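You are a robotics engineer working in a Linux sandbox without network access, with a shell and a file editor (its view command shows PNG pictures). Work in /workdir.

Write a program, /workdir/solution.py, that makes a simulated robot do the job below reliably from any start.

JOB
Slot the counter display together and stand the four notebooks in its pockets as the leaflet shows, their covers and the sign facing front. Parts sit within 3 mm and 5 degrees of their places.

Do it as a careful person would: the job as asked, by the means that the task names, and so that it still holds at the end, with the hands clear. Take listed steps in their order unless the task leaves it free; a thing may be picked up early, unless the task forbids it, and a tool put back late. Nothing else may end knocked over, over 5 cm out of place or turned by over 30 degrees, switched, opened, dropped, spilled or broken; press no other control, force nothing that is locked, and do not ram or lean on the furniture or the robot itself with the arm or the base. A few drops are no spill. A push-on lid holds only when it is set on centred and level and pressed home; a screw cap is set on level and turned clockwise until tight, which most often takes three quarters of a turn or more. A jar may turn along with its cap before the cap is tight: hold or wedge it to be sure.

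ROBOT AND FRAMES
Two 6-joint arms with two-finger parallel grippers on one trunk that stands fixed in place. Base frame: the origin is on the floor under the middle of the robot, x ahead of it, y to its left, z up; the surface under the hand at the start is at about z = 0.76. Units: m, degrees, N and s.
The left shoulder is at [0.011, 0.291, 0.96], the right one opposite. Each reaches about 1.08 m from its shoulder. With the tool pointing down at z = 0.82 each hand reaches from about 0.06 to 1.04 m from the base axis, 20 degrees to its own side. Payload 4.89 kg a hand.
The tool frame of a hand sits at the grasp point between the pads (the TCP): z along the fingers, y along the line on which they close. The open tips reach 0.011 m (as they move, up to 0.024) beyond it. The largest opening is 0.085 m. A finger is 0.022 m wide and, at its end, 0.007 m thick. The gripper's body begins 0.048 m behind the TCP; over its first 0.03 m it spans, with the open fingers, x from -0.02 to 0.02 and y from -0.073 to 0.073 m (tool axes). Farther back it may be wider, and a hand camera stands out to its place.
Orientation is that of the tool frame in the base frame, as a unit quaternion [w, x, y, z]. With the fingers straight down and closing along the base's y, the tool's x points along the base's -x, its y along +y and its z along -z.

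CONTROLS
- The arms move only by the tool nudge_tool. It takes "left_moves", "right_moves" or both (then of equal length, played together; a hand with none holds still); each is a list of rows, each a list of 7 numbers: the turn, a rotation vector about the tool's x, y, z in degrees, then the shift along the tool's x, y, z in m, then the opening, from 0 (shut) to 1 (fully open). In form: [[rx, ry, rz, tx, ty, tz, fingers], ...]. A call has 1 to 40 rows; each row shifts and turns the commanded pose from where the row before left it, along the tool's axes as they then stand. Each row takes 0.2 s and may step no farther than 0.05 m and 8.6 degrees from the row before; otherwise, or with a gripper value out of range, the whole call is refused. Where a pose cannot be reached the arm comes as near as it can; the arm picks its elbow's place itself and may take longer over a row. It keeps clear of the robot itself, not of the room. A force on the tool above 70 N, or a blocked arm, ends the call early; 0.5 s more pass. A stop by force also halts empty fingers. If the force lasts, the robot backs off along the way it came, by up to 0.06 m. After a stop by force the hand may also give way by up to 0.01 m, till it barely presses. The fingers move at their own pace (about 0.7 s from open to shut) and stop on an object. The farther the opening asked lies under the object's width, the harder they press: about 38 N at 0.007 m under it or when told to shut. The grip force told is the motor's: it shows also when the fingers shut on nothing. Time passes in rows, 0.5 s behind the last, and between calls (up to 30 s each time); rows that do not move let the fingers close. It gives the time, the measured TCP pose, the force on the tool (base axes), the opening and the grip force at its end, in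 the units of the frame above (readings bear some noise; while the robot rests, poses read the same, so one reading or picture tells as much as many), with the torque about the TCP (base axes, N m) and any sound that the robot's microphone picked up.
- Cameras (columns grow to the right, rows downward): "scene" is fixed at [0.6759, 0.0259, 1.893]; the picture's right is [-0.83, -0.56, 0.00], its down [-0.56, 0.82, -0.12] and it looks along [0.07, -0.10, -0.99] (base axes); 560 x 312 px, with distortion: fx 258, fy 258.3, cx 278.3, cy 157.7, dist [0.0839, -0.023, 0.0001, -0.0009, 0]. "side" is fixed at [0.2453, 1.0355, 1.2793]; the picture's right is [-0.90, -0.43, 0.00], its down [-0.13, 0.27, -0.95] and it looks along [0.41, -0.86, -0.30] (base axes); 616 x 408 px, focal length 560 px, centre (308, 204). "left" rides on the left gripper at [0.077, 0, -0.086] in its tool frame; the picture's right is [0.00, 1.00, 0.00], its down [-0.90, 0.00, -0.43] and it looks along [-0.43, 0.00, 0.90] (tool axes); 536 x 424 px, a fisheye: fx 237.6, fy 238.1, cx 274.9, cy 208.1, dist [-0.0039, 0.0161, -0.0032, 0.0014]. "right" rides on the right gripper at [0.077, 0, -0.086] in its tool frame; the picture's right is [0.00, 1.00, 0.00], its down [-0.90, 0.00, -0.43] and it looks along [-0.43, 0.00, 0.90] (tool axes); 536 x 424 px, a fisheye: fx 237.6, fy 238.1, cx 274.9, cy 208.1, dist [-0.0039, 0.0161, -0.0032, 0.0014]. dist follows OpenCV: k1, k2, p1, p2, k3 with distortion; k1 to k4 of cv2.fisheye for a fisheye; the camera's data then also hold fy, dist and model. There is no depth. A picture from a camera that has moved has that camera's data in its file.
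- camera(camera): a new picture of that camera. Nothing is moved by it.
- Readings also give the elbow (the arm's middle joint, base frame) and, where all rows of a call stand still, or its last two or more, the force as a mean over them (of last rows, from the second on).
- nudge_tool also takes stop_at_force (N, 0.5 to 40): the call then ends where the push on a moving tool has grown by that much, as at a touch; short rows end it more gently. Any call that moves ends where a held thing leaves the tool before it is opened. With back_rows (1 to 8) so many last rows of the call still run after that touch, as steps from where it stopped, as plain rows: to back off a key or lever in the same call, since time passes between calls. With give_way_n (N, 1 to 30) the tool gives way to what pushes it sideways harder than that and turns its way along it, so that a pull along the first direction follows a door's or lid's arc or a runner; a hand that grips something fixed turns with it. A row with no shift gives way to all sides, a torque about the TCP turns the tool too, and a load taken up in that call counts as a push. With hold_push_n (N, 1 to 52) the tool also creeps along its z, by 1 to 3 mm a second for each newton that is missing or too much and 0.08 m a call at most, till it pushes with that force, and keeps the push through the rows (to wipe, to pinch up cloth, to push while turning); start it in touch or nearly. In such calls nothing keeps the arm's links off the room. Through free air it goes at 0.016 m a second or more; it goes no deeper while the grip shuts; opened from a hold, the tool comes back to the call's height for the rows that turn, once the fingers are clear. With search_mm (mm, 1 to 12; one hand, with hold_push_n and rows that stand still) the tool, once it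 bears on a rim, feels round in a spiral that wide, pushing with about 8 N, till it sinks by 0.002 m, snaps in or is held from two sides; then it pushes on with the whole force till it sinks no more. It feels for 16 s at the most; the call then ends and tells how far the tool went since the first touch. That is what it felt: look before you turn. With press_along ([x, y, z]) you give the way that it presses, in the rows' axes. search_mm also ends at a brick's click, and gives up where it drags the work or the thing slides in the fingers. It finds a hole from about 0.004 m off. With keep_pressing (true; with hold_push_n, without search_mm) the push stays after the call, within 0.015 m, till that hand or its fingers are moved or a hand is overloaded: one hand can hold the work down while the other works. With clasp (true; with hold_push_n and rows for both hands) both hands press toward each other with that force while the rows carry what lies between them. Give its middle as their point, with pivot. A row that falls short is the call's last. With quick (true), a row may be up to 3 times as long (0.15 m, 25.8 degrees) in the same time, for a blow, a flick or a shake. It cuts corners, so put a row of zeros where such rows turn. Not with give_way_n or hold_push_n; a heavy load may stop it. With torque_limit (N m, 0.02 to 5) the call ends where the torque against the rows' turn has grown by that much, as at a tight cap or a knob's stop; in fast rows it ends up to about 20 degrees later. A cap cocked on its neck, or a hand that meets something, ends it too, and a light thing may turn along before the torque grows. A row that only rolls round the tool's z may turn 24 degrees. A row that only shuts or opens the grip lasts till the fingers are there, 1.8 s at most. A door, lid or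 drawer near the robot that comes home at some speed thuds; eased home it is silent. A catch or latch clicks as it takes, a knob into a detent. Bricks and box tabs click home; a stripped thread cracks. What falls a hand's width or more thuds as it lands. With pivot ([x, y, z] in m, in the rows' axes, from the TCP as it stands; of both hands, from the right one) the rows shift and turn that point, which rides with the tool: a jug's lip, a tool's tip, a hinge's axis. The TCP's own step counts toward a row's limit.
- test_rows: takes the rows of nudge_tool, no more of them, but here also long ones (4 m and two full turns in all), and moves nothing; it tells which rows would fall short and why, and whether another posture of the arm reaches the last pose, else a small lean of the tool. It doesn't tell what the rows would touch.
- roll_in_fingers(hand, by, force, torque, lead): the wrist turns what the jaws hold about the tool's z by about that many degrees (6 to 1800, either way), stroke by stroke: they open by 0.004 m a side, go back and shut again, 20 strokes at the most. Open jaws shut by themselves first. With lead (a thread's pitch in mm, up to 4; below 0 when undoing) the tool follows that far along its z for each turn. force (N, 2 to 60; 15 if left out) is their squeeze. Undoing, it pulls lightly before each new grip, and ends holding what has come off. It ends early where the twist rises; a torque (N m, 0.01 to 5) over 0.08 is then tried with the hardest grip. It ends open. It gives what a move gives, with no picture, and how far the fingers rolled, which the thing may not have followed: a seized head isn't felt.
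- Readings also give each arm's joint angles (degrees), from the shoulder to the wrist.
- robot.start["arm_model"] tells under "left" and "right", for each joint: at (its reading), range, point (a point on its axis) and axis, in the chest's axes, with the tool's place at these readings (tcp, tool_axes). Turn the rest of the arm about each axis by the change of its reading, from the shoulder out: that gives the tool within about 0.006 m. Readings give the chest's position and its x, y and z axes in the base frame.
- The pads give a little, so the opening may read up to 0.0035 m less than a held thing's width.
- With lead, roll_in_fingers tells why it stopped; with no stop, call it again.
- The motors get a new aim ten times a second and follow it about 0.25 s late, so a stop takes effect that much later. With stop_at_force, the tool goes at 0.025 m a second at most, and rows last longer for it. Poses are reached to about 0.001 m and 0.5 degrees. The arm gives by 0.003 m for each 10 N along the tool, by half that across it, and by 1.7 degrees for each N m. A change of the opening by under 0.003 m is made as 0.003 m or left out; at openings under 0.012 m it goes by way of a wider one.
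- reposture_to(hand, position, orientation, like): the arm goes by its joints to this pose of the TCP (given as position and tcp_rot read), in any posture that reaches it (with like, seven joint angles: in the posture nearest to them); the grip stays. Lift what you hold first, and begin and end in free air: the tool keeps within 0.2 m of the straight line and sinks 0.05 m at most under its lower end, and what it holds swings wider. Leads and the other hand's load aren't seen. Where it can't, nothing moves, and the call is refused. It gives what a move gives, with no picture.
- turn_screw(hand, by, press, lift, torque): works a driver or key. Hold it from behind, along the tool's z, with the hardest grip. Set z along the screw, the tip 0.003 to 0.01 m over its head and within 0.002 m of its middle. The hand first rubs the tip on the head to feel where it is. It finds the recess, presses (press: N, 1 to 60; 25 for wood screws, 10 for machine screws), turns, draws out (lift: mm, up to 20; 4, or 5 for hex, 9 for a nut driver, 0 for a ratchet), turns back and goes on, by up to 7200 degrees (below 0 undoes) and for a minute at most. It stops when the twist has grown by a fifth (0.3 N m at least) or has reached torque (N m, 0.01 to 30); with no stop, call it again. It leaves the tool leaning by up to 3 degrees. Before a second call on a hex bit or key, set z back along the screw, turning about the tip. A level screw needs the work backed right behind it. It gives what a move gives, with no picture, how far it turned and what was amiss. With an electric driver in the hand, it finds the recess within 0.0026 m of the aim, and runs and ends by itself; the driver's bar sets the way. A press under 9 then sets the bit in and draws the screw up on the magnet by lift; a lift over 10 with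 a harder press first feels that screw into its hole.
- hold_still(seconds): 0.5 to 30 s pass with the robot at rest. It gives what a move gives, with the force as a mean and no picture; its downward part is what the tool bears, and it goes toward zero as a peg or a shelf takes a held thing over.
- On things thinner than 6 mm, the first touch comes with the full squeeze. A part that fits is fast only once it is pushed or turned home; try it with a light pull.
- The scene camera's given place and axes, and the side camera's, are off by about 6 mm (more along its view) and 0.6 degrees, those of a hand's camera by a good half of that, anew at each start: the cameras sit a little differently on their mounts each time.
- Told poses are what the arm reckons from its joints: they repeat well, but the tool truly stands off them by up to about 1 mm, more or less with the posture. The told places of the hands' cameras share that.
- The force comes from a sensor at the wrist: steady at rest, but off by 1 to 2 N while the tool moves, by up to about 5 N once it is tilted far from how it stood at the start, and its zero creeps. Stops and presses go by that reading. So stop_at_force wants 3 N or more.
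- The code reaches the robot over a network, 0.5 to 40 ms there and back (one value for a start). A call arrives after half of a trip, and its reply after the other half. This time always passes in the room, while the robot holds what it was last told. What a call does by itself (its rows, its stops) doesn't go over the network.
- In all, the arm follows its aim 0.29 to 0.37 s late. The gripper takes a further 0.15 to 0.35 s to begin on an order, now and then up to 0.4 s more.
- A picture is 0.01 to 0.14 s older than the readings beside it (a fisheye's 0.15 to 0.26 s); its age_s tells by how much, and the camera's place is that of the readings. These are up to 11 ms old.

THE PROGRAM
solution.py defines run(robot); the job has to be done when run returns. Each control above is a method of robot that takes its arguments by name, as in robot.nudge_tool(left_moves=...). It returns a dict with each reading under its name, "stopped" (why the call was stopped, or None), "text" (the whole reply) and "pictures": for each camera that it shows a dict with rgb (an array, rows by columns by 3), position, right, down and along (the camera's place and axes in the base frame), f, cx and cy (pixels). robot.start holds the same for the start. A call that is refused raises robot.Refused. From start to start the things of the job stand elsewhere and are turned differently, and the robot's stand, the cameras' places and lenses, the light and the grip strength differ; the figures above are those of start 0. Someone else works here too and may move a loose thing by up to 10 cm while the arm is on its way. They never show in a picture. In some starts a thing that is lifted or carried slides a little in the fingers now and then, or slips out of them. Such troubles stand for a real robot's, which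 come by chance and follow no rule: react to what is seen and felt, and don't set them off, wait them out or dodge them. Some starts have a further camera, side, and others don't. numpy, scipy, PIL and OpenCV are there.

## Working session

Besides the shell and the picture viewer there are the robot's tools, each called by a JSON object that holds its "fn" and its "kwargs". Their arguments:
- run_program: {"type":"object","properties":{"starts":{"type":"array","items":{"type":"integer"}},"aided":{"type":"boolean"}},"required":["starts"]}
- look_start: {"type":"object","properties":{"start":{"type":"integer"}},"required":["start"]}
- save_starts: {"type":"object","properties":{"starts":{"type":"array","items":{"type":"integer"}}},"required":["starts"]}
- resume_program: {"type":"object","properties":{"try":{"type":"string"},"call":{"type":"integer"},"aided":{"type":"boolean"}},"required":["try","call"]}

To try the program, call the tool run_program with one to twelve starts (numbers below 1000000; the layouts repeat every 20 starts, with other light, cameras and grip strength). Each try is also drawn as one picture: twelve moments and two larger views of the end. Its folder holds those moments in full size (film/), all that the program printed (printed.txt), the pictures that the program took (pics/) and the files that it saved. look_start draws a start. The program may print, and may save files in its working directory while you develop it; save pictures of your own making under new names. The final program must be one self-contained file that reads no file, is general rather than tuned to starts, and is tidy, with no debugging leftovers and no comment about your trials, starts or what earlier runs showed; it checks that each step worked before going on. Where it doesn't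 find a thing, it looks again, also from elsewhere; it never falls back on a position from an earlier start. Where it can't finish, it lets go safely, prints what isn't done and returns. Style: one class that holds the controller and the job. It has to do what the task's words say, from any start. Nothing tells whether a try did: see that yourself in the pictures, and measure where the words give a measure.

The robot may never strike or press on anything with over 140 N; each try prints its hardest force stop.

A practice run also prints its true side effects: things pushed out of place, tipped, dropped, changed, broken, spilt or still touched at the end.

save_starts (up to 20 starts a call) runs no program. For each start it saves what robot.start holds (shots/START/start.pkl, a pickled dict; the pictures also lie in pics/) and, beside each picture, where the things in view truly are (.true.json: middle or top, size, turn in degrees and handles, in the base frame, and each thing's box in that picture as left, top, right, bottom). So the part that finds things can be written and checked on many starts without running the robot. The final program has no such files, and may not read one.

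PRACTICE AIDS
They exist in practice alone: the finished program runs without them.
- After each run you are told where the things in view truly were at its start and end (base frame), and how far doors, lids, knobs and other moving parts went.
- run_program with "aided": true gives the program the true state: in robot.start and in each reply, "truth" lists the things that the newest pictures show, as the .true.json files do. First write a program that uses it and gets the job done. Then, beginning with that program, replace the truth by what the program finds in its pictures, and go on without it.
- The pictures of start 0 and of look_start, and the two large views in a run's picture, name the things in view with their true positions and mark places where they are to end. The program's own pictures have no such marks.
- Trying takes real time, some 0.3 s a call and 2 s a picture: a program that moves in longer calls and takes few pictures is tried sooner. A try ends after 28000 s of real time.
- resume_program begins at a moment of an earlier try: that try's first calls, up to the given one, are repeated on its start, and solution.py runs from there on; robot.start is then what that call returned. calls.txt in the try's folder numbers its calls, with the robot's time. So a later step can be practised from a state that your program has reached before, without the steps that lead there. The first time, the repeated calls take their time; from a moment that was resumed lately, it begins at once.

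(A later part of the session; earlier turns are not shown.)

```bash
cd /workdir && cat src/d_ctl.py
```

```text
# ---------------------------------------------------------------- the controller and the job

CAMERA_AIM = unit(np.array([-0.3, 0.0, 0.95]))
LEAST_ROOM = 8.4 * MM
FAIR_MATCH = 0.45
GOOD_MATCH = 0.55
DETOUR_COST = 0.6
ATTEMPTS = 4
LIFT = 0.09
AIM_GAINS = np.repeat((0.6, 0.3), 3)
PARKED = {hand: shift(0.45, 0.36 * SIDE[hand], 1.12) @ DOWN for hand in HANDS}
NoWay = LookupError


class DisplayBuilder:
    """Drives both arms and builds the display. A step that fails raises RuntimeError."""

    def __init__(self, robot):
        self.robot = robot
        self.reading = robot.start
        self.troubles = (RuntimeError, NoWay, robot.Refused)
        chest = frame(robot.start["chest position"], np.array(robot.start["chest axes"]).T)
        self.arms = {hand: arm_geometry(robot.start["arm_model"][hand], chest) for hand in HANDS}
        self.aim = {hand: self.tool(hand) for hand in HANDS}
        self.opening = {hand: FULL_GAP for hand in HANDS}
        self.held = {hand: None for hand in HANDS}
        self.mounts = {hand: Record(pose=np.eye(4), on=None) for hand in HANDS}
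        self.cameras = {hand: inverse(self.tool(hand)) @ camera_pose(robot.start["pictures"][hand])
                        for hand in HANDS}
        self.poor_views = []
        self.table = TABLE
        self.bodies = []
        self.build_kit()

    def build_kit(self):
        """The base, the racks, and the parts with their seats in the racks and in the display.

        A seat has the part's pose in it, the height at which the part enters it, the play that
        the part has there, and whether its mouth has to be felt for. A snug seat also has the
        part's corners to press on: one for any hand, or one for the left and one for the right."""
        def body(name, shape, **more):
            return Record(name=name, shape=shape, on=None, pose=np.eye(4), support=0.0, **more)

        def seat(on, pose, mouth, play, narrow=False, corners=()):
            return Record(on=on, pose=pose, mouth=mouth * MM, hover=(mouth + 20) * MM, play=play,
                          narrow=narrow,
                          corners=[Record(place=shift(x * MM, 0, z * MM), outward=way) for x, z, way in corners])

        def rack(name, heading, half_width, half_length, height, rows, half_gap):
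            made = body(name, rack_shape(half_width, half_length, height, rows, half_gap), heading=heading)
            made.seats = [seat(made, shift(0, y * MM, RACK_FLOOR * MM), height - RACK_FLOOR,
                               spread((1.5, 0.3, 0.2), (1.2, 0.1, 0.2)), narrow=True) for y in rows]
            return made

        def part(name, shape, start, home):
            made = body(name, shape, seat=start, home=home, faces=face_grasps(shape), edges=edge_grasps(shape),
                        thickness=2 * shape.high[1], colour=shape.colours[-1], done=False)
            made.on, made.pose = start.on, start.pose
            return made

        self.base = base = body("base", base_shape(), heading=0)
        self.leaflet = body("leaflet", leaflet_shape(), heading=0)
        self.racks = [rack("panel rack", -90, 85, 99, 30, (-75, -25, 25, 75), 2.5),
                      rack("notebook rack", -90, 50, 99, 43, (-75, -25, 25, 75), 4),
                      rack("cheek rack", 0, 33, 64, 26, (-40, 0, 40), 2.5)]
        panel_seats, notebook_seats, cheek_seats = (made.seats for made in self.racks)
        cheek, across, close = cheek_shape(), turn("z", -90), spread(0.3, (0.7, 0.2, 0.2))
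        cheeks = [part(name + " cheek", cheek, start,
                       seat(base, shift(0, y * MM, (BASE_TOP - TAB) * MM), TAB, close, narrow=True,
                            corners=[(14.4, 96, -1)]))
                  for name, start, y in zip(("left", "middle", "right"), cheek_seats[::-1], CHEEK_PLACES)]
        panels = [part(name, panel_shape(name), start,
                       seat(base, shift(CHEEK_SLOTS[name][0] * MM, 0, BASE_TOP * MM) @ across, mouth, close,
                            corners=[(112 * way, PANEL_HEIGHTS[name], way) for way in (-1, 1)]))
                  for name, start, mouth in zip(PANEL_HEIGHTS, panel_seats, (47, 59, 71, 80))]
        notebooks = {colour: part(colour + " notebook", notebook_shape(colour), start,
                                  seat(base, frame(np.array(POCKETS[colour]) * MM) @ across, mouth,
                                       spread((1.5, 1.5, 0.3), (2, 0.3, 1))))
                     for colour, start, mouth in zip(("green", "purple", "red", "orange"), notebook_seats,
                                                     (80, 75, 80, 75))}
        self.panels = panels
        self.parts = cheeks + panels[:3] + [notebooks[colour] for colour in POCKETS] + panels[3:]

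    # ------------------------------------------------------------ readings

    def tool(self, hand):
        axes = Rotation.from_quat(np.roll(self.reading[hand + "_tcp_rot"], -1)).as_matrix()
        return frame(self.reading[hand + "_position"], axes)

    def joints(self, hand):
        return np.array(self.reading[hand + "_joint angles"])[self.arms[hand].used] * DEG

    def gap(self, hand):
        return float(np.clip(self.reading[hand + "_finger_gap"], 0, FULL_GAP))

    def force(self, hand):
        return np.array(self.reading[hand + "_ft_force"])

    def robot_balls(self, hand, tool=None, gap=None):
        """Balls of an arm and its hand, as they stand or with the tool at another pose."""
        arm = self.arms[hand]
        joints = self.joints(hand)[None] if tool is None else solve_joints(arm, tool[None])[0]
        tool = self.tool(hand) if tool is None else tool
        balls = gripper_balls(round(self.gap(hand), 3) if gap is None else gap)
        return np.concatenate([placed(tool, balls), forward(arm, joints)[1][0]])

    def in_the_way(self, hand, tool, gap):
        """The balls of the robot that may hide things from a hand's camera."""
        own = gripper_balls(round(gap, 3))
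        own = placed(tool, own[own[:, 0] < 0.05])
        return np.concatenate([own + (0, 0, 0, MM), self.robot_balls(OTHER[hand]) + (0, 0, 0, 2 * MM)])

    def look(self, hand):
        picture = self.robot.camera(camera=hand)["pictures"][hand]
        return make_view(picture, self.mounts[hand], self.in_the_way(hand, self.tool(hand), self.gap(hand)))

    def imagine(self, hand, tool):
        """The view, without a picture, that an open hand would have from a pose."""
        return Record(lens=self.robot.start["pictures"][hand], told=tool @ self.cameras[hand],
                      mount=self.mounts[hand], slack=np.eye(4), balls=self.in_the_way(hand, tool, FULL_GAP))

    # ------------------------------------------------------------ motion

    def rows(self, hand, poses):
        """Rows that take a hand through poses."""
        steps = [to_step(inverse(first) @ last) for first, last in zip([self.aim[hand]] + poses, poses)]
        opening = min(1.0, self.opening[hand] / FULL_GAP)
        return [[float(value) for value in (*step[3:] / DEG, *step[:3], opening)] for step in steps]

    def follow(self, hand, goal, at_rest):
        """Keep track of the robot's commanded pose, from which rows count, and of the held part."""
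        stopped, tool = self.reading["stopped"], self.tool(hand)
        if stopped and "row's line" in stopped:
            way = unit(goal[:3, 3] - self.aim[hand][:3, 3])
            goal = frame(goal[:3, 3] + way * (way @ (tool - goal)[:3, 3]), goal[:3, :3])
        elif stopped:
            goal = tool
        elif at_rest:
            error = to_step(inverse(goal) @ tool)
            goal = goal @ to_pose(error * np.where(np.abs(error) > spread(2, 0.8), 1, AIM_GAINS))
        self.aim[hand] = goal
        if self.held[hand]:
            self.held[hand].part.pose = tool @ self.held[hand].pose

    def send(self, paths, **options):
        """Move each hand through its poses, one row each; give the reason if the robot stopped early."""
        count = max(map(len, paths.values()))
        for first in range(0, count, 40):
            pieces = {hand: poses[first:first + 40] for hand, poses in paths.items()}
            moves = {hand + "_moves": self.rows(hand, poses) for hand, poses in pieces.items()}
            self.reading = self.robot.nudge_tool(**moves, **options)
            for hand, poses in pieces.items():
                self.follow(hand, poses[-1], first + 40 >= count)
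            if self.reading["stopped"]:
                break
        return self.reading["stopped"]

    def lines(self, goals, step=0.02, rest=2, **options):
        """Move each hand straight to its goal."""
        distance, angle = np.max([apart(self.aim[hand], goal) for hand, goal in goals.items()], 0)
        count = int(np.ceil(max(distance / step, angle / 5, 1e-6)))
        shares = np.minimum(1, np.arange(1, count + rest + 1) / count)
        return self.send({hand: [between(self.aim[hand], goal, share) for share in shares]
                          for hand, goal in goals.items()}, **options)

    def line(self, hand, goal, step=0.02, rest=2, **options):
        return self.lines({hand: goal}, step, rest, **options)

    def set_fingers(self, hand, opening):
        if abs(opening - self.opening[hand]) > MM:
            self.opening[hand] = opening
            self.send({hand: [self.aim[hand]] * 3})

    def clearances(self, hand, joints, gap, other, ignore=None):
        """For each set of joint angles, the distances from the arm and its load to each body,
        the table, and the other arm's balls."""
        carried, hold = gripper_balls(gap), self.held[hand]
        if hold:
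            rim = hold.part.shape.skin[np.abs(hold.part.shape.skin[:, 1, 1]) < 0.5, 0]
            points = np.concatenate([rim[::2], hold.part.shape.skin[::23, 0]])
            carried, ignore = np.r_[carried, placed(hold.pose, np.insert(points, 3, 2 * MM, 1))], hold.part
        tools, links = forward(self.arms[hand], joints)
        balls = np.concatenate([placed(tools, carried), links], 1)
        return np.stack([body_clearance(balls, body) for body in self.bodies if body is not ignore]
                        + [(balls[..., 2] - balls[..., 3]).min(1) - self.table, ball_clearance(balls, other) / 2], 1)

    def route(self, hand, goal, gap):
        """Joint angles of the corners of a free way from where the hand is to the goal.

        The way keeps a margin from everything, which may shrink toward an end that is tight."""
        arm, other = self.arms[hand], self.robot_balls(OTHER[hand])
        poses = np.array([self.aim[hand], goal])
        ends = solve_joints(arm, poses)[0]
        at_ends = self.clearances(hand, ends, gap, other)
        at_ends -= 0.2 * np.abs(at_ends) + MM

        def free(joints):
            away = cdist(forward(arm, joints)[0][:, :3, 3], poses[:, :3, 3])
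            needed = np.minimum(0.02, (at_ends + 0.08 * away[..., None]).min(1))
            return np.all(self.clearances(hand, joints, gap, other) >= needed, 1)

        def free_between(first, last):
            line = np.linspace(first, last, 2 + int(np.linalg.norm((first - last) * LEVERS) / 0.008))
            return free(line[len(line) // 8::4]).all() and free(line).all()

        def samples(count=60):
            chance = np.random.default_rng(0)
            for size in (0.5, 0.8, 1, 0.3) * 4:
                share = np.clip(chance.uniform(-0.5, 1.5, (count, 1)), 0, 1)
                tools = forward(arm, ends[0] + share * (ends[1] - ends[0]))[0]
                ways = chance.normal((-0.04, 0, 0.1), (0.1, 0.14, 0.07), (count, 3))
                tools[:, :3, 3] += size * ways * (chance.random((count, 3)) < (0.5, 0.5, 0.9))
                turns = size * chance.normal(0, 0.3, (count, 3)) * (chance.random((count, 1)) < 0.3)
                joints, ease = solve_joints(arm, tools @ to_pose(np.c_[0 * turns, turns]))
                yield from joints[(ease > 8) & free(joints)]

        way = list(ends) if free_between(*ends) else find_way(*ends, samples(), free_between)
        if way is None:
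            raise NoWay(f"the {hand} hand finds no free way")
        return way

    def travel(self, hand, goal, opening=None, **options):
        """Move round obstacles to a pose, slowing at the corners.

        The fingers open on the way, but they close only at its end."""
        opening = self.opening[hand] if opening is None else opening
        pace = 0.025 if self.held[hand] else 0.036
        for _ in range(3):
            distance, angle = apart(self.aim[hand], goal)
            if distance < 0.5 * MM and angle < 0.2:
                break
            corners = self.route(hand, goal, round(max(self.gap(hand), opening), 3))
            poses = []
            for first, last in zip(corners, corners[1:]):
                fine = forward(self.arms[hand], np.linspace(first, last, 9))[0]
                distance, angle = np.max(list(map(apart, fine[:-1], fine[1:])), 0) * 8
                count = int(max(distance / pace, angle / 6)) + 4
                speeds = np.minimum(3, np.minimum(np.arange(count) + 0.5, count - 0.5 - np.arange(count)))
                shares = np.cumsum(speeds)[:, None] / speeds.sum()
                poses += list(forward(self.arms[hand], first + shares * (last - first))[0])
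            self.opening[hand] = max(opening, self.opening[hand])
            stopped = self.send({hand: poses + [goal] * 3}, **options)
            self.check_hold(hand)
            if stopped:
                raise RuntimeError(f"the {hand} hand was stopped on its way: {stopped}")
        if apart(self.aim[hand], goal)[0] > 5 * MM:
            raise NoWay(f"the {hand} hand does not reach its goal")
        self.set_fingers(hand, opening)

    def park(self, hand):
        """Take a hand aside; if it is boxed in, the other one makes room first."""
        try:
            self.travel(hand, PARKED[hand])
        except NoWay:
            self.travel(OTHER[hand], PARKED[OTHER[hand]])
            self.travel(hand, PARKED[hand])

    def bears_on(self, hand, width):
        """Whether the shut fingers stand as far apart as a thing of that width keeps them."""
        return abs(self.gap(hand) - width) < (2.5 if width < 0.01 else 4.5) * MM

    def check_hold(self, hand):
        hold = self.held[hand]
        if hold and not self.bears_on(hand, hold.width):
            self.held[hand] = None
            raise RuntimeError(f"the {hold.part.name} left the fingers")

    # ------------------------------------------------------------ looking

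    def viewpoints(self, hand, target, cost, others):
        """Free tool poses whose camera looks at the target, the cheapest first.

        cost is given the tool poses, the directions from the target to the camera, and the
        camera's distances. Places near a view that has just proved poor come late."""
        yaw, lean, side, distance = lattice(around(120, 15), np.arange(-60, 31, 10), around(45, 15),
                                            (0.19, 0.23, 0.28, 0.34)).T
        axes = Rotation.from_euler("ZYX", np.c_[yaw, lean, side], degrees=True).as_matrix()
        tools = np.tile(np.eye(4), (len(axes), 1, 1))
        tools[:, :3, :3] = axes @ DOWN[:3, :3]
        outward = -tools[:, :3, :3] @ CAMERA_AIM
        eyes = target + outward * distance[:, None]
        tools[:, :3, 3] = eyes - tools[:, :3, :3] @ self.cameras[hand][:3, 3]
        joints, ease = solve_joints(self.arms[hand], tools)
        costs = (cost(tools, outward, distance) + np.maximum(0, 30 - ease) / 60
                 + np.maximum(0, 65 * DEG - joints[:, 3]))
        for view in self.poor_views:
            costs += np.linalg.norm(eyes - view.told[:3, 3], axis=1) < 0.08
        for index in np.argsort(costs):
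            if ease[index] > 15 and self.clearances(hand, joints[index][None], FULL_GAP, others).min() > 0.025:
                yield tools[index]

    def go_to_first(self, hand, poses):
        """Go, with open fingers, to the first of the poses that the hand finds a way to."""
        for pose in islice(poses, 6):
            try:
                return self.travel(hand, pose, FULL_GAP)
            except NoWay:
                continue
        raise NoWay(f"the {hand} hand finds no place to look from")

    def look_at(self, hand, target, wish, distance):
        """Take a picture of a point, with the tool turned about as wished."""
        def cost(tools, _, distances):
            return turned(tools, wish) + 4 * np.abs(distances - distance)

        self.go_to_first(hand, self.viewpoints(hand, target, cost, self.robot_balls(OTHER[hand])))
        return self.look(hand)

    def find(self, views, body, near=None):
        """Search the table for the base or a rack with its parts; give how well it matches."""
        members = family(body, self.bodies)
        others = [other for other in self.bodies if all(other is not member for member in members)]
        spots = lattice(np.arange(0.45, 1.11, 0.015), np.arange(-0.7, 0.71, 0.015))
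        if near is not None:
            spots = spots[np.linalg.norm(spots - near[:2], axis=1) < 0.2]
        for other in others:
            probes = np.insert(spots, 2, TABLE + 4 * MM, 1)
            local = carry(inverse(other.pose), probes)
            spots = spots[np.min([solid_distance(block, local) for block in other.shape.solids], 0) > 0.015]
        points = np.concatenate([carry(inverse(body.pose) @ m.pose, m.shape.skin[:, 0]) for m in members])
        colours = np.concatenate([m.shape.colours for m in members])
        pick = np.nonzero(~np.isin(colours, ("white", "any")) & (points[:, 2] > 10 * MM))[0]
        pick = np.random.default_rng(0).permutation(pick)[:120]
        poses = np.tile(turn("z", body.heading), (len(spots), 1, 1))
        poses[:, :3, 3] = np.insert(spots, 2, TABLE, 1)
        rough = sum(look_up(view, view.tints, [view.names.index(c) for c in colours[pick]],
                            points[pick], poses).mean(1) for view in views)
        trials = []
        count, yaws = (10, around(28, 4)) if body is self.leaflet else (3, around(60, 12))
        for _ in range(count):
            centre = spots[rough.argmax()]
            rough = np.where(np.linalg.norm(spots - centre, axis=1) < 0.08, -1, rough)
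            for yaw in yaws:
                relocate(body, shift(*centre, self.table) @ turn("z", body.heading + yaw), self.bodies)
                steps = lattice(around(0.048, 0.008), around(0.048, 0.008), [0], [0], [0], [0])
                trials.append((search(views, body, self.bodies, steps, coarse=True), body.pose))
        results = []
        for _, pose in sorted(trials, key=lambda trial: -trial[0])[:5]:
            relocate(body, pose, self.bodies)
            self.shuffle(views, body, 0.012, 9, coarse=True)
            results.append((self.shuffle(views, body, 0.004, 3), body.pose))
        score, pose = max(results, key=lambda result: result[0])
        relocate(body, pose, self.bodies)
        return score

    def shuffle(self, views, body, reach, angle, coarse=False):
        """Search about the present place of a thing that stands on the table."""
        steps = lattice(around(reach, reach / 3), around(reach, reach / 3), [0], [0], [0],
                        around(angle, angle / 3) * DEG)
        return search(views, body, self.bodies, steps, coarse=coarse)

    def freedoms(self, body):
        """How far a thing on the table, and each part in it, may be from where it is expected."""
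        heading = np.arctan2(body.pose[1, 0], body.pose[0, 0]) / DEG
        level = shift(*body.pose[:2, 3], self.table) @ turn("z", heading)
        return ([(body, spread((5, 5, 1), (0.15, 0.15, 3)), level)]
                + [(part, part.seat.play, part.seat.pose) for part in family(body, self.bodies)[1:]])

    def match(self, views, members):
        return agreement(views, members, self.bodies, STILL).mean()

    def fit(self, views, holder, free, reaches):
        """Fit a holder and its parts to the edges; a part that does not fit may be leaning."""
        members = family(holder, self.bodies)
        refine(views, members, self.bodies, free, reaches)
        doubtful = [part for part in members[1:] if part.support < 0.5 and part.shape.high[2] > 0.1]
        for part in doubtful:
            part.pose = holder.pose @ part.seat.pose
            leans = np.outer(around(3 * part.seat.play[3], 0.3 * DEG), np.eye(6)[3])
            search(views, part, self.bodies, leans, shift(z=0.01))
        if doubtful:
            refine(views, members, self.bodies, free, reaches)

    def locate(self, views, body):
        """Bring the place of the base or a rack up to date; tell whether the views show it."""
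        members = family(body, self.bodies)
        before = [member.pose for member in members]
        for effort in range(3):
            if effort == 1:
                self.shuffle(views, body, 0.012, 6, coarse=True)
            elif effort == 2:
                self.find(views, body, near=body.pose[:3, 3])
            self.shuffle(views, body, 0.003, 0.9)
            self.fit(views, body, self.freedoms(body), (3, 2, 1.5, 1.5))
            if self.match(views, members) > GOOD_MATCH:
                return True
            for member, pose in zip(members, before):
                member.pose = pose
        return False

    def survey(self):
        """Find the base and the racks from above, from further places if need be."""
        for hand in HANDS:
            start = self.aim[hand]
            self.line(hand, frame(np.r_[start[:2, 3], max(1.15, start[2, 3])], start[:3, :3]), 0.03, 0)
        missing = [self.base] + self.racks
        for x, y, lean in ((0.58, 0.24, -10), (0.65, 0.4, 0), (0.5, 0.15, -20)):
            for hand in HANDS:
                self.line(hand, shift(x, y * SIDE[hand], 1.15) @ turn("y", lean) @ DOWN, 0.03, 4)
            views = [self.look(hand) for hand in HANDS]
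            for body in list(missing):
                members = family(body, self.parts)
                self.bodies += members
                if self.find(views, body) > FAIR_MATCH:
                    missing = [other for other in missing if other is not body]
                else:
                    del self.bodies[-len(members):]
            if not missing:
                return views
        raise RuntimeError("not found: " + ", ".join(body.name for body in missing))

    def calibrate(self, hand):
        """Work out how the camera sits on the hand from several views of the base."""
        base, mount, views = self.base, self.mounts[hand], []
        side = SIDE[hand]
        for yaw, lean, tilt in ((0, 0, 0), (0, -35, 0), (-70 * side, -10, 0), (-20 * side, 0, -30 * side),
                                (0, 10, 20 * side), (60 * side, 0, 0)):
            wish = turn("z", yaw) @ turn("y", lean) @ turn("x", tilt) @ DOWN
            views.append(self.look_at(hand, carry(base.pose, (0, 0, BASE_TOP * MM)), wish, 0.22))
        self.shuffle(views, base, 0.009, 2, coarse=True)
        level = frame(np.r_[base.pose[:2, 3], TABLE], base.pose[:3, :3])
        free = [(mount, spread(4, 0.4), np.eye(4)), (base, spread((10, 10, 2), (0.1, 0.1, 2)), level)]
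        refine(views, [base], self.bodies, free, (8, 6, 4, 3))
        free += [(view, spread(0.3, 0.05), np.eye(4)) for view in views]
        refine(views, [base], self.bodies, free, (2, 1.5, 1.5))
        if base.support < 0.5:
            mount.pose = np.eye(4)
            self.find(views[-1:], base, near=base.pose[:3, 3])
            raise RuntimeError(f"the {hand} camera does not see the base clearly")
        self.table = base.pose[2, 3]
        self.park(hand)
        return views

    def fit_stray(self, views, part, play, reaches=(3, 2, 1.5, 1.5)):
        """Fit a part that is in no seat to the edges; give how well it matches."""
        refine(views, [part], self.bodies, [(part, play, part.pose)], reaches)
        return self.match(views, [part])

    def hunt(self, views, part, spot):
        """Search near a spot for a fallen part, which may lie in any way; tell whether it shows."""
        middle, before = frame((part.shape.low + part.shape.high) / 2), part.pose
        candidates = list(likely_poses(views, part, self.bodies, spot))
        self.bodies.append(part)
        chance, results = np.random.default_rng(0), []
        for rating, part.pose, play in candidates:
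            for scale in (1, 0.7, 0.5, 0.3):
                search(views, part, self.bodies, jitter(chance, scale * play, 300), middle, scale > 0.3)
            score = self.fit_stray(views, part, play) + 0.3 * rating + 0.03 * (play is FLAT_PLAY)
            results.append((score, part.pose, play))
        _, pose, play = max(results, key=lambda result: result[0])
        results = []
        for flip in (np.eye(4), turn("x", 180), turn("y", 180), turn("z", 180)):
            part.pose = pose @ middle @ flip @ inverse(middle)
            score = self.fit_stray(views, part, play, (4, 3, 2, 1.5)) + print_match(views, part, self.bodies)
            results.append((score - apart(before, part.pose)[1] / 9000, part.pose))
        part.pose = max(results, key=lambda result: result[0])[1]
        if self.fit_stray(views, part, play, (1.5,)) > GOOD_MATCH and part.support > 0.5:
            return True
        part.pose = before
        self.bodies.pop()
        return False

    # ------------------------------------------------------------ choosing a grasp

    def stand_off(self, part, grasp):
        """The tool pose, in the part's frame, from which the open fingers slide onto it."""
        skin = carry(inverse(grasp), part.shape.skin[:, 0])
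        depth = 0.024 - skin[np.abs(skin[:, 0]) < 0.016, 2].min()
        return grasp @ shift(z=-depth - 0.012)

    def sweep(self, part, pose, grasp, rise):
        """Tool poses on the way onto a part at a pose, and up with it."""
        tool, stand_off = pose @ grasp, pose @ self.stand_off(part, grasp)
        return np.array([between(tool, stand_off, share) for share in (0, 0.25, 0.5, 1)]
                        + [shift(z=rise * share) @ tool for share in (0.3, 0.6, 1)])

    def choose_grasp(self, part, grasps, places, hands=HANDS, beside=NOWHERE, fits=None):
        """The hand and the grasp that serve best at all places, each a pose of the part and a rise.

        beside has balls, in the part's frame, that the hand has to keep off; fits is a further test."""
        poses, gap = grasps.poses, grasps.opening
        stations = [station for pose, rise in places for station in (pose, shift(z=rise) @ pose)]
        from_above = np.all([(pose @ poses)[:, 2, 2] < 0.05 for pose, _ in places], 0)
        costs = []
        for hand in hands if len(poses) else ():
            solved = [solve_joints(self.arms[hand], station @ poses) for station in stations]
            ease = np.min([ease for _, ease in solved], 0)
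            roll = np.max([np.abs(joints[:, 5]) for joints, _ in solved], 0)
            cost = grasps.costs + np.maximum(0, 35 - ease) / 25 + 0.03 * roll ** 2
            cost += 0.2 * (SIDE[hand] * (stations[0][1, 3] - stations[-1][1, 3]) < 0)
            costs += list(np.where((ease > 10) & from_above, cost, np.inf))
        order = np.argsort(costs)[:np.isfinite(costs).sum()]
        others = [body for body in self.bodies if body is not part]
        best = Record(cost=np.inf, hand=None)
        for first in range(0, len(order), 100):
            batch = order[first:first + 100]
            if costs[batch[0]] > best.cost:
                break
            local = placed(poses[batch % len(poses)], gripper_balls(gap))
            room = np.full(len(batch), 8 * MM)
            for pose, _ in places:
                balls = np.concatenate([carry(pose, local[..., :3]), local[..., 3:]], -1)
                room = np.minimum(room, (balls[..., 2] - balls[..., 3]).min(1) - self.table)
                for body in others:
                    if np.linalg.norm(body.pose[:2, 3] - pose[:2, 3]) < 0.45:
                        room = np.minimum(room, body_clearance(balls, body, 8 * MM))
            free = room > 3 * MM
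            if free.any():
                room[free] = np.minimum(room[free], ball_clearance(local[free], beside, 0.016) / 2)
            for index, least in zip(batch, room):
                if least > 3 * MM and costs[index] + 60 * (8 * MM - least) < best.cost:
                    hand, grasp = hands[index // len(poses)], poses[index % len(poses)]
                    tools = np.concatenate([self.sweep(part, pose, grasp, rise) for pose, rise in places])
                    joints, ease = solve_joints(self.arms[hand], tools)
                    least = min(least, self.clearances(hand, joints, gap, NOWHERE, part).min())
                    cost = costs[index] + 60 * (8 * MM - least)
                    if least > 3 * MM and ease.min() > 10 and cost < best.cost and (not fits or fits(hand, grasp)):
                        best = Record(cost=cost, hand=hand, grasp=grasp, kind=grasps, final=False)
        return best

    def plan_grasp(self, part, seat):
        """The hand and the grasp that serve best both where the part is and in the given seat."""
        rise = part.seat.hover if part.on else LIFT
        plan = self.choose_grasp(part, part.faces, [(part.pose, rise), (seat.on.pose @ seat.pose, seat.hover)])
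        plan.final = True
        return plan
```

```bash
cd /workdir && cat src/a_geo.py src/b_robot.py
```

```text
"""Slot the counter display together and stand the four notebooks in its pockets.

The kit is modelled as extruded outlines. The hand cameras are calibrated on the display's
base; racks and parts are found by their colours and measured by their edges. One hand
sets each part while the other watches, and every step is checked in new pictures.
"""
from functools import lru_cache
from itertools import islice
from types import SimpleNamespace as Record

import cv2
import numpy as np
from scipy.spatial.distance import cdist
from scipy.spatial.transform import Rotation

MM = 0.001
DEG = np.pi / 180
HANDS = ("left", "right")
OTHER = {"left": "right", "right": "left"}
SIDE = {"left": 1, "right": -1}
TABLE = 0.76
FULL_GAP = 0.0853
FINGER_ROOM = 13 * MM
UP = np.array([0.0, 0.0, 1.0])


# ---------------------------------------------------------------- poses

def frame(place=(0, 0, 0), axes=None):
    pose = np.eye(4)
    pose[:3, 3] = place
    if axes is not None:
        pose[:3, :3] = axes
    return pose


def shift(x=0.0, y=0.0, z=0.0):
    return frame((x, y, z))


def turn(axis, degrees):
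    return frame(axes=Rotation.from_euler(axis, degrees, degrees=True).as_matrix())


def inverse(pose):
    return np.linalg.inv(pose)


def carry(pose, points):
    """Points moved by a pose, or by each pose of a stack."""
    if pose.ndim == 3:
        return points @ pose[:, :3, :3].transpose(0, 2, 1) + pose[:, None, :3, 3]
    return np.asarray(points) @ pose[:3, :3].T + pose[:3, 3]


def to_pose(step):
    """Pose (or stack of poses) from shifts followed by rotation vectors."""
    step = np.asarray(step, float)
    pose = np.zeros(step.shape[:-1] + (4, 4))
    pose[..., :3, :3] = Rotation.from_rotvec(step[..., 3:]).as_matrix()
    pose[..., :3, 3] = step[..., :3]
    pose[..., 3, 3] = 1
    return pose


def to_step(pose):
    return np.r_[pose[:3, 3], Rotation.from_matrix(pose[:3, :3]).as_rotvec()]


def apart(first, second):
    """Distance (m) and angle (degrees) between two poses."""
    step = to_step(inverse(first) @ second)
    return np.linalg.norm(step[:3]), np.linalg.norm(step[3:]) / DEG


def turned(poses, pose):
    """Angles (radians) by which each pose of a stack is turned from one pose."""
    return np.arccos(np.clip((np.sum(poses[:, :3, :3] * pose[:3, :3], (1, 2)) - 1) / 2, -1, 1))


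def between(first, second, share):
    return first @ to_pose(to_step(inverse(first) @ second) * share)


def unit(vectors):
    return vectors / (np.linalg.norm(vectors, axis=-1, keepdims=True) + 1e-12)


def spread(shifts, turns):
    """Six standard deviations from mm and degrees."""
    return np.r_[np.broadcast_to(shifts, 3) * MM, np.broadcast_to(turns, 3) * DEG]


def lattice(*axes):
    return np.stack(np.meshgrid(*axes, indexing="ij"), -1).reshape(-1, len(axes))


def around(limit, step):
    count = int(round(limit / step))
    return np.arange(-count, count + 1) * step


def middles(low, high, step):
    count = max(1, int(round((high - low) / step)))
    return low + (np.arange(count) + 0.5) * (high - low) / count


DOWN = frame(axes=np.diag([-1.0, 1.0, -1.0]))
STILL = np.eye(4)[None]


# ---------------------------------------------------------------- shapes

CELL = 0.25 * MM
RIM = 12


def solid(outline, y0, y1):
    """An outline in x and z (counter-clockwise) extruded along y, with its distance field."""
    low, high = outline.min(0), outline.max(0)
    field = None
    if len(outline) > 4:
        size = np.ceil((high - low) / CELL).astype(int) + 2 * RIM + 1
        mask = np.zeros(size[::-1], np.uint8)
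        cv2.fillPoly(mask, [np.round((outline - low) / CELL).astype(np.int32) + RIM], 1)
        outside = cv2.distanceTransform(1 - mask, cv2.DIST_L2, 5)
        field = (outside - np.maximum(cv2.distanceTransform(mask, cv2.DIST_L2, 5) - 1, 0)) * CELL
    return Record(low=np.array([low[0], y0, low[1]]), high=np.array([high[0], y1, high[1]]),
                  field=field)


def outline_distance(block, x, z):
    rows, columns = block.field.shape
    column = np.clip((x - block.low[0]) / CELL + RIM + 0.5, 0, columns - 1).astype(int)
    row = np.clip((z - block.low[2]) / CELL + RIM + 0.5, 0, rows - 1).astype(int)
    return block.field[row, column]


def solid_distance(block, points):
    beyond = np.maximum(block.low - points, points - block.high)
    flat = np.maximum(beyond[..., 0], beyond[..., 2])
    if block.field is not None:
        flat = np.maximum(flat, outline_distance(block, points[..., 0], points[..., 2]))
    corner = np.hypot(np.maximum(beyond[..., 0], 0), np.maximum(beyond[..., 2], 0))
    flat = np.where(flat > 0, np.maximum(flat, corner), flat)
    across = beyond[..., 1]
    return (np.hypot(np.maximum(flat, 0), np.maximum(across, 0))
            + np.minimum(np.maximum(flat, across), 0))


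def edge_samples(start, end, normal, other_normal, step=3 * MM):
    """Rows of point, direction and the two faces' normals along one edge."""
    start, end = np.asarray(start, float), np.asarray(end, float)
    length = np.linalg.norm(end - start)
    way = (end - start) / length
    return [[start + way * along, way, normal, other_normal]
            for along in middles(0.5 * MM, length - 0.5 * MM, step)]


def prism(outline_mm, y0_mm, y1_mm, colour, rim_colour=None):
    """A shape: solids, samples along the edges, and coloured samples on the faces."""
    outline, y0, y1 = np.array(outline_mm, float) * MM, y0_mm * MM, y1_mm * MM
    block = solid(outline, y0, y1)
    corners = np.insert(outline, 1, 0, axis=1)
    ways = unit(np.roll(corners, -1, 0) - corners)
    outward = np.stack([ways[:, 2], ways[:, 1], -ways[:, 0]], 1)
    across = np.array([0.0, 1.0, 0.0])
    step = 5 * MM
    edges, skin, colours = [], [], []
    for i, (a, b) in enumerate(zip(corners, np.roll(corners, -1, 0))):
        edges += edge_samples(a + y0 * across, b + y0 * across, outward[i], -across)
        edges += edge_samples(a + y1 * across, b + y1 * across, outward[i], across)
        if outward[i] @ ways[i - 1] > 0.3:
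            edges += edge_samples(a + y0 * across, a + y1 * across, outward[i], outward[i - 1])
        for along, y in lattice(middles(0, np.linalg.norm(b - a), step), middles(y0, y1, step)):
            skin.append([a + along * ways[i] + y * across, outward[i]])
            colours.append(rim_colour or colour)
    for x, z in lattice(middles(block.low[0], block.high[0], step),
                        middles(block.low[2], block.high[2], step)):
        if block.field is None or outline_distance(block, x, z) < -MM:
            skin += [[(x, y0, z), -across], [(x, y1, z), across]]
            colours += [colour, colour]
    return Record(solids=[block], low=block.low, high=block.high, edges=np.array(edges),
                  skin=np.array(skin), colours=np.array(colours), two_tone=rim_colour is not None,
                  prints=[])


def box(x, y, z, colour, rim_colour=None):
    return prism([(x[0], z[0]), (x[1], z[0]), (x[1], z[1]), (x[0], z[1])], *y, colour, rim_colour)


def patch(x, y, z):
    """Points on a printed patch of a face."""
    return lattice(middles(*x, 2), [y], middles(*z, 2)) * MM


def joined(*shapes):
    return Record(solids=[block for shape in shapes for block in shape.solids],
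                  low=np.min([shape.low for shape in shapes], 0),
                  high=np.max([shape.high for shape in shapes], 0),
                  edges=np.concatenate([shape.edges for shape in shapes]),
                  skin=np.concatenate([shape.skin for shape in shapes]),
                  colours=np.concatenate([shape.colours for shape in shapes]), two_tone=False)


# ---------------------------------------------------------------- the kit (mm)

BASE_TOP = 20
RISER_TOP = 50
TAB = 16
HALF_SLOT = 2.3
CHEEK_PLACES = (103, 0, -103)
CHEEK_SLOTS = {"low panel": (-32, 20), "medium panel": (-16, 28), "tall panel": (0, 36),
               "sign": (30, 40)}
PANEL_HEIGHTS = {"low panel": 55, "medium panel": 80, "tall panel": 105, "sign": 225}
# A little ahead of its pocket's middle a notebook has no room to stay leaning.
POCKETS = {"green": (-24.25, -51.5, BASE_TOP), "red": (-24.25, 51.5, BASE_TOP),
           "purple": (-8.25, -51.5, RISER_TOP), "orange": (-8.25, 51.5, RISER_TOP)}
RACK_FLOOR = 8


def base_shape():
    shape = joined(box((-60, 60), (-125, 125), (0, BASE_TOP), "blue"),
                   box((-11.8, -4.2), (14.5, 88.5), (BASE_TOP, RISER_TOP), "wood"),
                   box((-11.8, -4.2), (-88.5, -14.5), (BASE_TOP, RISER_TOP), "wood"))
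    slots = []
    for y in CHEEK_PLACES:
        corners = MM * np.array([(-25.3, y - HALF_SLOT, BASE_TOP), (25.3, y - HALF_SLOT, BASE_TOP),
                                 (25.3, y + HALF_SLOT, BASE_TOP), (-25.3, y + HALF_SLOT, BASE_TOP)])
        for a, b in zip(corners, np.roll(corners, -1, 0)):
            slots += edge_samples(a, b, UP, UP)
    shape.edges = np.concatenate([shape.edges[shape.edges[:, 0, 2] > 5 * MM], slots])
    return shape


def cheek_shape():
    def top(x):
        return min(96, 50 + 0.762 * (x + 46))

    outline = [(-46, TAB), (-25, TAB), (-25, 4), (-22.5, 0), (22.5, 0), (25, 4), (25, TAB),
               (46, TAB), (46, 92), (44, 96)]
    for x, depth in reversed(CHEEK_SLOTS.values()):
        back, front = x + HALF_SLOT, x - HALF_SLOT
        outline += [(back + 2, top(back)), (back, top(back) - 4), (back, TAB + depth),
                    (front, TAB + depth), (front, top(front) - 4), (front - 2, top(front))]
    return prism(outline + [(-44, 50), (-46, 46)], -2, 2, "wood")


def panel_shape(name):
    height, depth = PANEL_HEIGHTS[name], CHEEK_SLOTS[name][1]
    outline = [(-118, 4), (-116, 0)]
    for x in sorted(CHEEK_PLACES):
        left, right = x - HALF_SLOT, x + HALF_SLOT
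        outline += [(left - 2, 0), (left, 4), (left, depth), (right, depth), (right, 4),
                    (right + 2, 0)]
    outline += [(116, 0), (118, 4), (118, height - 6), (112, height), (-112, height),
                (-118, height - 6)]
    shape = prism(outline, -2, 2, "blue" if name == "sign" else "white")
    shape.prints = [patch((-90, 10), -2, (186, 210))] if name == "sign" else []
    return shape


def notebook_shape(colour):
    """A notebook; on the left its covers end within the spiral."""
    shape = box((-47, 47), (-3.5, 3.5), (0, 146), colour, "white")
    spine = [edge_samples((-41.5 * MM, 3.5 * MM * side, 0), (-41.5 * MM, 3.5 * MM * side, 0.146),
                          (0, side, 0), (0, side, 0)) for side in (-1, 1)]
    shape.edges = np.concatenate([shape.edges[shape.edges[:, 0, 0] > -38 * MM], *spine])
    shape.colours[shape.skin[:, 0, 0] < -38 * MM] = "any"
    shape.prints = [patch((2, 38), -3.5, (11, 21)), patch((-22, 28), 3.5, (113, 129)),
                    patch((-44, -38), -3.5, (8, 138)), patch((-44, -38), 3.5, (8, 138))]
    return shape


def leaflet_shape():
    """The leaning leaflet on its foot; only its face is looked for."""
    shape = prism([(0, 0), (200, 0), (156, 268), (152, 270), (0, 6)], -210, 210, "cream")
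    face = np.array([-0.866, 0.0, 0.5])
    shape.edges = shape.edges[(shape.edges[:, 2:] @ face).max(1) > 0.99]
    on_face = np.nonzero(shape.skin[:, 1] @ face > 0.99)[0][::3]
    shape.skin, shape.colours = shape.skin[on_face], shape.colours[on_face]
    return shape


def rack_shape(half_width, half_length, height, seats, half_gap):
    """A wooden floor with blocks between the seats."""
    walls = [seats[0] - 15] + [y + s * half_gap for y in seats for s in (-1, 1)] + [seats[-1] + 15]
    floor = box((-half_width, half_width), (-half_length, half_length), (0, RACK_FLOOR), "wood")
    return joined(floor, *[box((-half_width, half_width), ends, (RACK_FLOOR, height), "wood")
                           for ends in zip(walls[::2], walls[1::2])])


# ---------------------------------------------------------------- the robot's body

NOWHERE = np.array([[0.0, 0.0, -9.0, 0.0]])
LEVERS = np.array([0.8, 0.7, 0.5, 0.35, 0.3, 0.15])


def finger_tip(gap):
    """How far the finger tips reach beyond the TCP at this opening."""
    return -0.033 + np.sqrt(0.0575 ** 2 - (gap / 2 - 0.0057) ** 2)


@lru_cache(maxsize=None)
def gripper_balls(gap):
    """The hand with its camera as balls (x, y, z, radius) in the tool frame."""
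    tip, pad = finger_tip(gap), gap / 2
    knuckle = np.array([pad + 0.0075, tip - 0.0445])
    hinge = knuckle + (0.018, -0.0065)
    swing = 0.8 * (1 - gap / FULL_GAP) - 0.12
    crank = np.array([0.0306 + 0.0317 * np.cos(swing), -0.0835 + 0.0317 * np.sin(swing)])
    links = [((pad + 0.0037, tip - 0.0037), (pad + 0.0037, tip - 0.034), 0.011, 0.0042),
             ((pad + 0.007, tip - 0.011), knuckle + (0.005, 0), 0.0085, 0.005),
             (knuckle, hinge, 0.0135, 0.0075),
             ((0.0132, -0.0775), knuckle, 0.0195, 0.0068),
             (hinge, crank, 0.0135, 0.0075),
             ((0.0306, -0.0835), crank, 0.0135, 0.0095)]
    balls = []
    for start, end, half_width, radius in links:
        count = int(np.linalg.norm(np.subtract(end, start)) / (1.3 * radius)) + 2
        inner = half_width - 0.8 * radius
        for y, z in np.linspace(start, end, count):
            for x in np.linspace(-inner, inner, int(2 * inner / (1.4 * radius)) + 2):
                balls += [(x, y, z, radius), (x, -y, z, radius)]
    balls += [(0.029 * np.cos(a), 0.029 * np.sin(a), -0.071, 0.012) for a in np.arange(16) * np.pi / 8]
    balls.append((0, 0, -0.085, 0.027))
    balls += [(0, 0, z, 0.042) for z in (-0.108, -0.125, -0.15)]
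    balls += [(-0.03, 0, -0.125, 0.032), (0.055, 0, -0.115, 0.015), (0.086, 0, -0.104, 0.027)]
    return np.array(balls)


def arm_geometry(model, chest):
    """Joint axes and link sizes of an arm with three parallel joints between two others."""
    used = [i for i, axis in enumerate(model["axis"]) if np.linalg.norm(axis) > 0.5]
    points = carry(chest, np.array(model["point"])[used])
    axes = unit(np.array(model["axis"])[used] @ chest[:3, :3].T)
    u, _, v = np.linalg.svd(np.array(model["tool_axes"]).T)
    tool = chest @ frame(model["tcp"], u @ v)
    normal = axes[1]
    wrist = points[5] + tool[:3, 2] * ((points[4] - points[5]) @ tool[:3, 2])
    in_plane = np.eye(3) - np.outer(normal, normal)
    upper, lower = in_plane @ (points[2] - points[1]), in_plane @ (points[3] - points[2])
    return Record(used=used, points=points, axes=axes, tool=tool, upper=upper, lower=lower,
                  at=np.array(model["at"])[used] * DEG, limits=np.array(model["range"])[used] * DEG,
                  wrist=wrist, hand=(tool[:3, 3] - wrist) @ tool[:3, 2],
                  offset=(wrist - points[0]) @ normal, knuckle=(wrist - points[3]) @ axes[4])


def forward(arm, joints):
    """Tool poses and the links' balls for a stack of joint angles."""
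    pose = np.tile(np.eye(4), (len(joints), 1, 1))
    stages = []
    for i in range(6):
        step = to_pose(np.outer(joints[:, i] - arm.at[i], np.r_[0, 0, 0, arm.axes[i]]))
        step[:, :3, 3] = arm.points[i] - step[:, :3, :3] @ arm.points[i]
        pose = pose @ step
        stages.append(pose)
    point, normal, down = arm.points, arm.axes[1], arm.tool[:3, 2]
    outward = normal * np.sign(arm.offset)
    elbow = point[1] + arm.upper
    links = [(1, point[1], elbow, 7, 0.065), (2, elbow, point[2], 2, 0.07),
             (2, point[2], point[3], 8, 0.05),
             (2, point[3] - 0.03 * outward, point[4], 4, 0.052),
             (3, point[4] - 0.025 * np.sign(arm.knuckle) * arm.axes[4], arm.wrist, 4, 0.052),
             (4, arm.wrist - 0.025 * down, arm.wrist + 0.06 * down, 3, 0.052)]
    balls = [np.concatenate([carry(stages[stage], np.linspace(a, b, count)),
                             np.full((len(joints), count, 1), radius)], 2)
             for stage, a, b, count, radius in links]
    return pose @ arm.tool, np.concatenate(balls, 1)


def angle_about(axis, first, second):
    along = np.sum(first * axis, -1) * np.sum(second * axis, -1)
    return np.arctan2(np.sum(np.cross(first, second) * axis, -1),
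                      np.sum(first * second, -1) - along)


def spun(axis, angles, vectors):
    return Rotation.from_rotvec(axis * angles[:, None]).apply(vectors)


def solve_joints(arm, poses):
    """Joint angles (in the posture of the start) for a stack of tool poses, and their ease.

    The ease is the least distance, in degrees, from a joint's limit or a singular posture;
    it is negative where the pose is out of reach."""
    axes, down = arm.axes, poses[:, :3, 2]
    wrist = poses[:, :3, 3] - arm.hand * down

    def heading(place):
        offset = place - arm.points[0]
        radius = np.linalg.norm(np.cross(offset, axes[0]), axis=-1)
        side = np.sign(np.cross(axes[0], arm.lower) @ axes[1])
        return (angle_about(axes[0], arm.wrist - arm.points[0], offset)
                - side * np.arcsin(np.clip(arm.offset / radius, -1, 1)))

    pan = heading(wrist) - heading(arm.wrist)
    wrist = spun(axes[0], -pan, wrist - arm.points[0]) + arm.points[0]
    down, across = spun(axes[0], -pan, down), spun(axes[0], -pan, poses[:, :3, 0])
    normal, down0 = axes[1], arm.tool[:3, 2]
    swivel = unit(np.cross(normal, down)) * np.sign(np.cross(normal, down0) @ axes[4])
    reach = wrist - arm.knuckle * swivel - arm.points[1]
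    reach -= np.outer(reach @ normal, normal)
    a, b = np.linalg.norm(arm.upper), np.linalg.norm(arm.lower)
    cosine = (np.sum(reach ** 2, 1) - a * a - b * b) / (2 * a * b)
    bend0 = angle_about(axes[2], arm.upper, arm.lower)
    bend = np.sign(bend0) * np.arccos(np.clip(cosine, -1, 1)) - bend0
    lift = angle_about(normal, arm.upper + spun(axes[2], bend, arm.lower), reach)
    pitch = angle_about(normal, axes[4], swivel)
    nod = (pitch - lift - bend * (axes[2] @ normal)) * (axes[3] @ normal)
    down, across = spun(normal, -pitch, down), spun(normal, -pitch, across)
    wag = angle_about(axes[4], down0, down)
    roll = angle_about(axes[5], arm.tool[:3, 0], spun(axes[4], -wag, across))
    centre = arm.limits.mean(1)
    joints = arm.at + np.stack([pan, lift, bend, nod, wag, roll], 1)
    joints = (joints - centre + np.pi) % (2 * np.pi) - np.pi + centre
    ease = np.minimum(joints - arm.limits[:, 0], arm.limits[:, 1] - joints).min(1) / DEG
    ease = np.minimum(ease, np.arccos(np.abs(np.cos(joints[:, 4]))) / DEG - 12)
    return joints, np.where(cosine < 1, ease, -1)


def placed(poses, balls):
    """Balls carried by a pose or by a stack of poses."""
    centres = carry(poses, balls[:, :3])
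    return np.concatenate([centres, np.broadcast_to(balls[:, 3:], centres.shape[:-1] + (1,))], -1)


def body_clearance(balls, body, far=0.06):
    """The least distance to a body, up to far, from a set of balls or from each of a stack."""
    local = carry(inverse(body.pose), balls[..., :3])
    beyond = np.maximum(body.shape.low - local, local - body.shape.high)
    near = np.maximum(np.maximum(beyond[..., 0], beyond[..., 1]), beyond[..., 2]) - balls[..., 3] < far
    room = np.full(near.shape, far)
    if near.any():
        distances = [solid_distance(block, local[near]) for block in body.shape.solids]
        room[near] = np.minimum(far, np.min(distances, 0) - balls[near][:, 3])
    return room.min(-1)


def ball_clearance(balls, others, far=0.06):
    """The least distance to other balls, up to far, from a set of balls or from each of a stack."""
    def near(first, second):
        low, high = (second[:, :3] - second[:, 3:]).min(0), (second[:, :3] + second[:, 3:]).max(0)
        return np.maximum(low - first[..., :3], first[..., :3] - high).max(-1) - first[..., 3] < far

    room = np.full(balls.shape[:-1], far)
    others = others[near(others, balls.reshape(-1, 4))]
    close = near(balls, others) if len(others) else False
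    if np.any(close):
        distances = (cdist(balls[close][:, :3], others[:, :3]) - others[:, 3]).min(1)
        room[close] = np.minimum(far, distances - balls[close][:, 3])
    return room.min(-1)


def find_way(start, goal, samples, free_between):
    """Corners of a free way between two sets of joint angles, grown from both ends; or None."""
    trees = [[start]], [[goal]]
    for sample in samples:
        chains = [min(tree, key=lambda chain: np.linalg.norm((chain[-1] - sample) * LEVERS))
                  for tree in trees]
        linked = [free_between(chain[-1], sample) for chain in chains]
        if all(linked):
            way = chains[0] + [sample] + chains[1][::-1]
            for i in 2 * list(range(len(way) - 2, 0, -1)):
                if i < len(way) - 1 and free_between(way[i - 1], way[i + 1]):
                    del way[i]
            return way
        for tree, chain, link in zip(trees, chains, linked):
            if link:
                tree.append(chain + [sample])
    return None


def face_grasps(shape):
    """Tool poses, in a plate's frame, that pinch its faces; those on the middle of its top cost least."""
    block = shape.solids[0]
    size = block.high - block.low
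    step = 6 * MM if size[0] < 0.1 else 10 * MM
    spots = lattice(around(block.high[0] + step, step), block.high[2] + 8 * MM
                    - np.arange(0, size[2] + 16 * MM, 4 * MM))
    pad = np.insert(lattice(middles(-0.011, 0.011, 4 * MM), middles(-0.0135, 0.024, 4 * MM)), 1, 0, 1)
    palm = np.array([(x, 0, -0.056) for x in around(0.04, 0.01)]
                    + [(x, 0, -0.068) for x in around(0.036, 0.012) + 0.084])
    poses, costs = [], []
    for lean, flip in lattice(np.arange(-180, 180, 15), (0, 180)):
        tools = np.tile(turn("y", lean) @ DOWN @ turn("z", flip), (len(spots), 1, 1))
        tools[:, [0, 2], 3] = spots
        share = np.mean(solid_distance(block, carry(tools, pad)) < 0, 1)
        free = solid_distance(block, carry(tools, palm)).min(1) > 5 * MM
        entry = solid_distance(block, carry(tools, np.array([[0, 0, -0.012]])))[:, 0] > -8 * MM
        cost = 3 * np.maximum(0, 0.65 - share) + 0.5 * (abs(lean) * DEG + np.abs(spots[:, 0]) / block.high[0])
        keep = free & entry & (share > 0.33)
        poses.append(tools[keep])
        costs.append(cost[keep])
    return Record(poses=np.concatenate(poses), costs=np.concatenate(costs), width=size[1],
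                  opening=size[1] + FINGER_ROOM, sink=0.0)


def edge_grasps(shape):
    """Tool poses that bring the open finger tips to a face of a plate, beside two opposite edges.

    From there they sink past the edges. Only a cheek's tab and a low enough panel fit between them."""
    if shape.high[0] < 0.046 + CELL:
        width, across, spots = 0.05, 0, [(0, 0, z * MM) for z in (4, 1)]
    else:
        width, across = shape.high[2], 90
        spots = [(x * MM, 0, width / 2) for x in (-80, -60, -40, 40, 60, 80) if width < FULL_GAP - 4 * MM]
    opening = min(FULL_GAP, width + FINGER_ROOM)
    options = lattice(range(len(spots)), (-90, 90), (-90, 90), around(30, 10))
    poses = [frame(spots[int(spot)]) @ turn("y", across) @ turn("x", face) @ turn("z", flip)
             @ shift(z=-shape.high[1]) @ turn("y", lean) @ shift(z=-finger_tip(opening))
             for spot, face, flip, lean in options]
    return Record(poses=np.reshape(poses, (-1, 4, 4)), costs=np.abs(options[:, 3]) / 30, width=width,
                  opening=opening, sink=8 * MM)


def tip_pose(lean, yaw, toward):
    """A shut hand that leans away from a thing which lies along x, before (1) or behind (-1) it.

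    Its tip's corner nearest to the thing is at the origin; also gives that corner's height over
    the tip's lowest one."""
    tool = turn("y", -toward * lean) @ turn("z", yaw) @ DOWN
    corners = carry(tool, lattice((-0.011, 0.011), (-0.0075, 0.0075), [finger_tip(0)]))
    x, _, z = corners[np.argmax(toward * corners[:, 0])]
    return shift(-x, 0, -z) @ tool, z - corners[:, 2].min()
```

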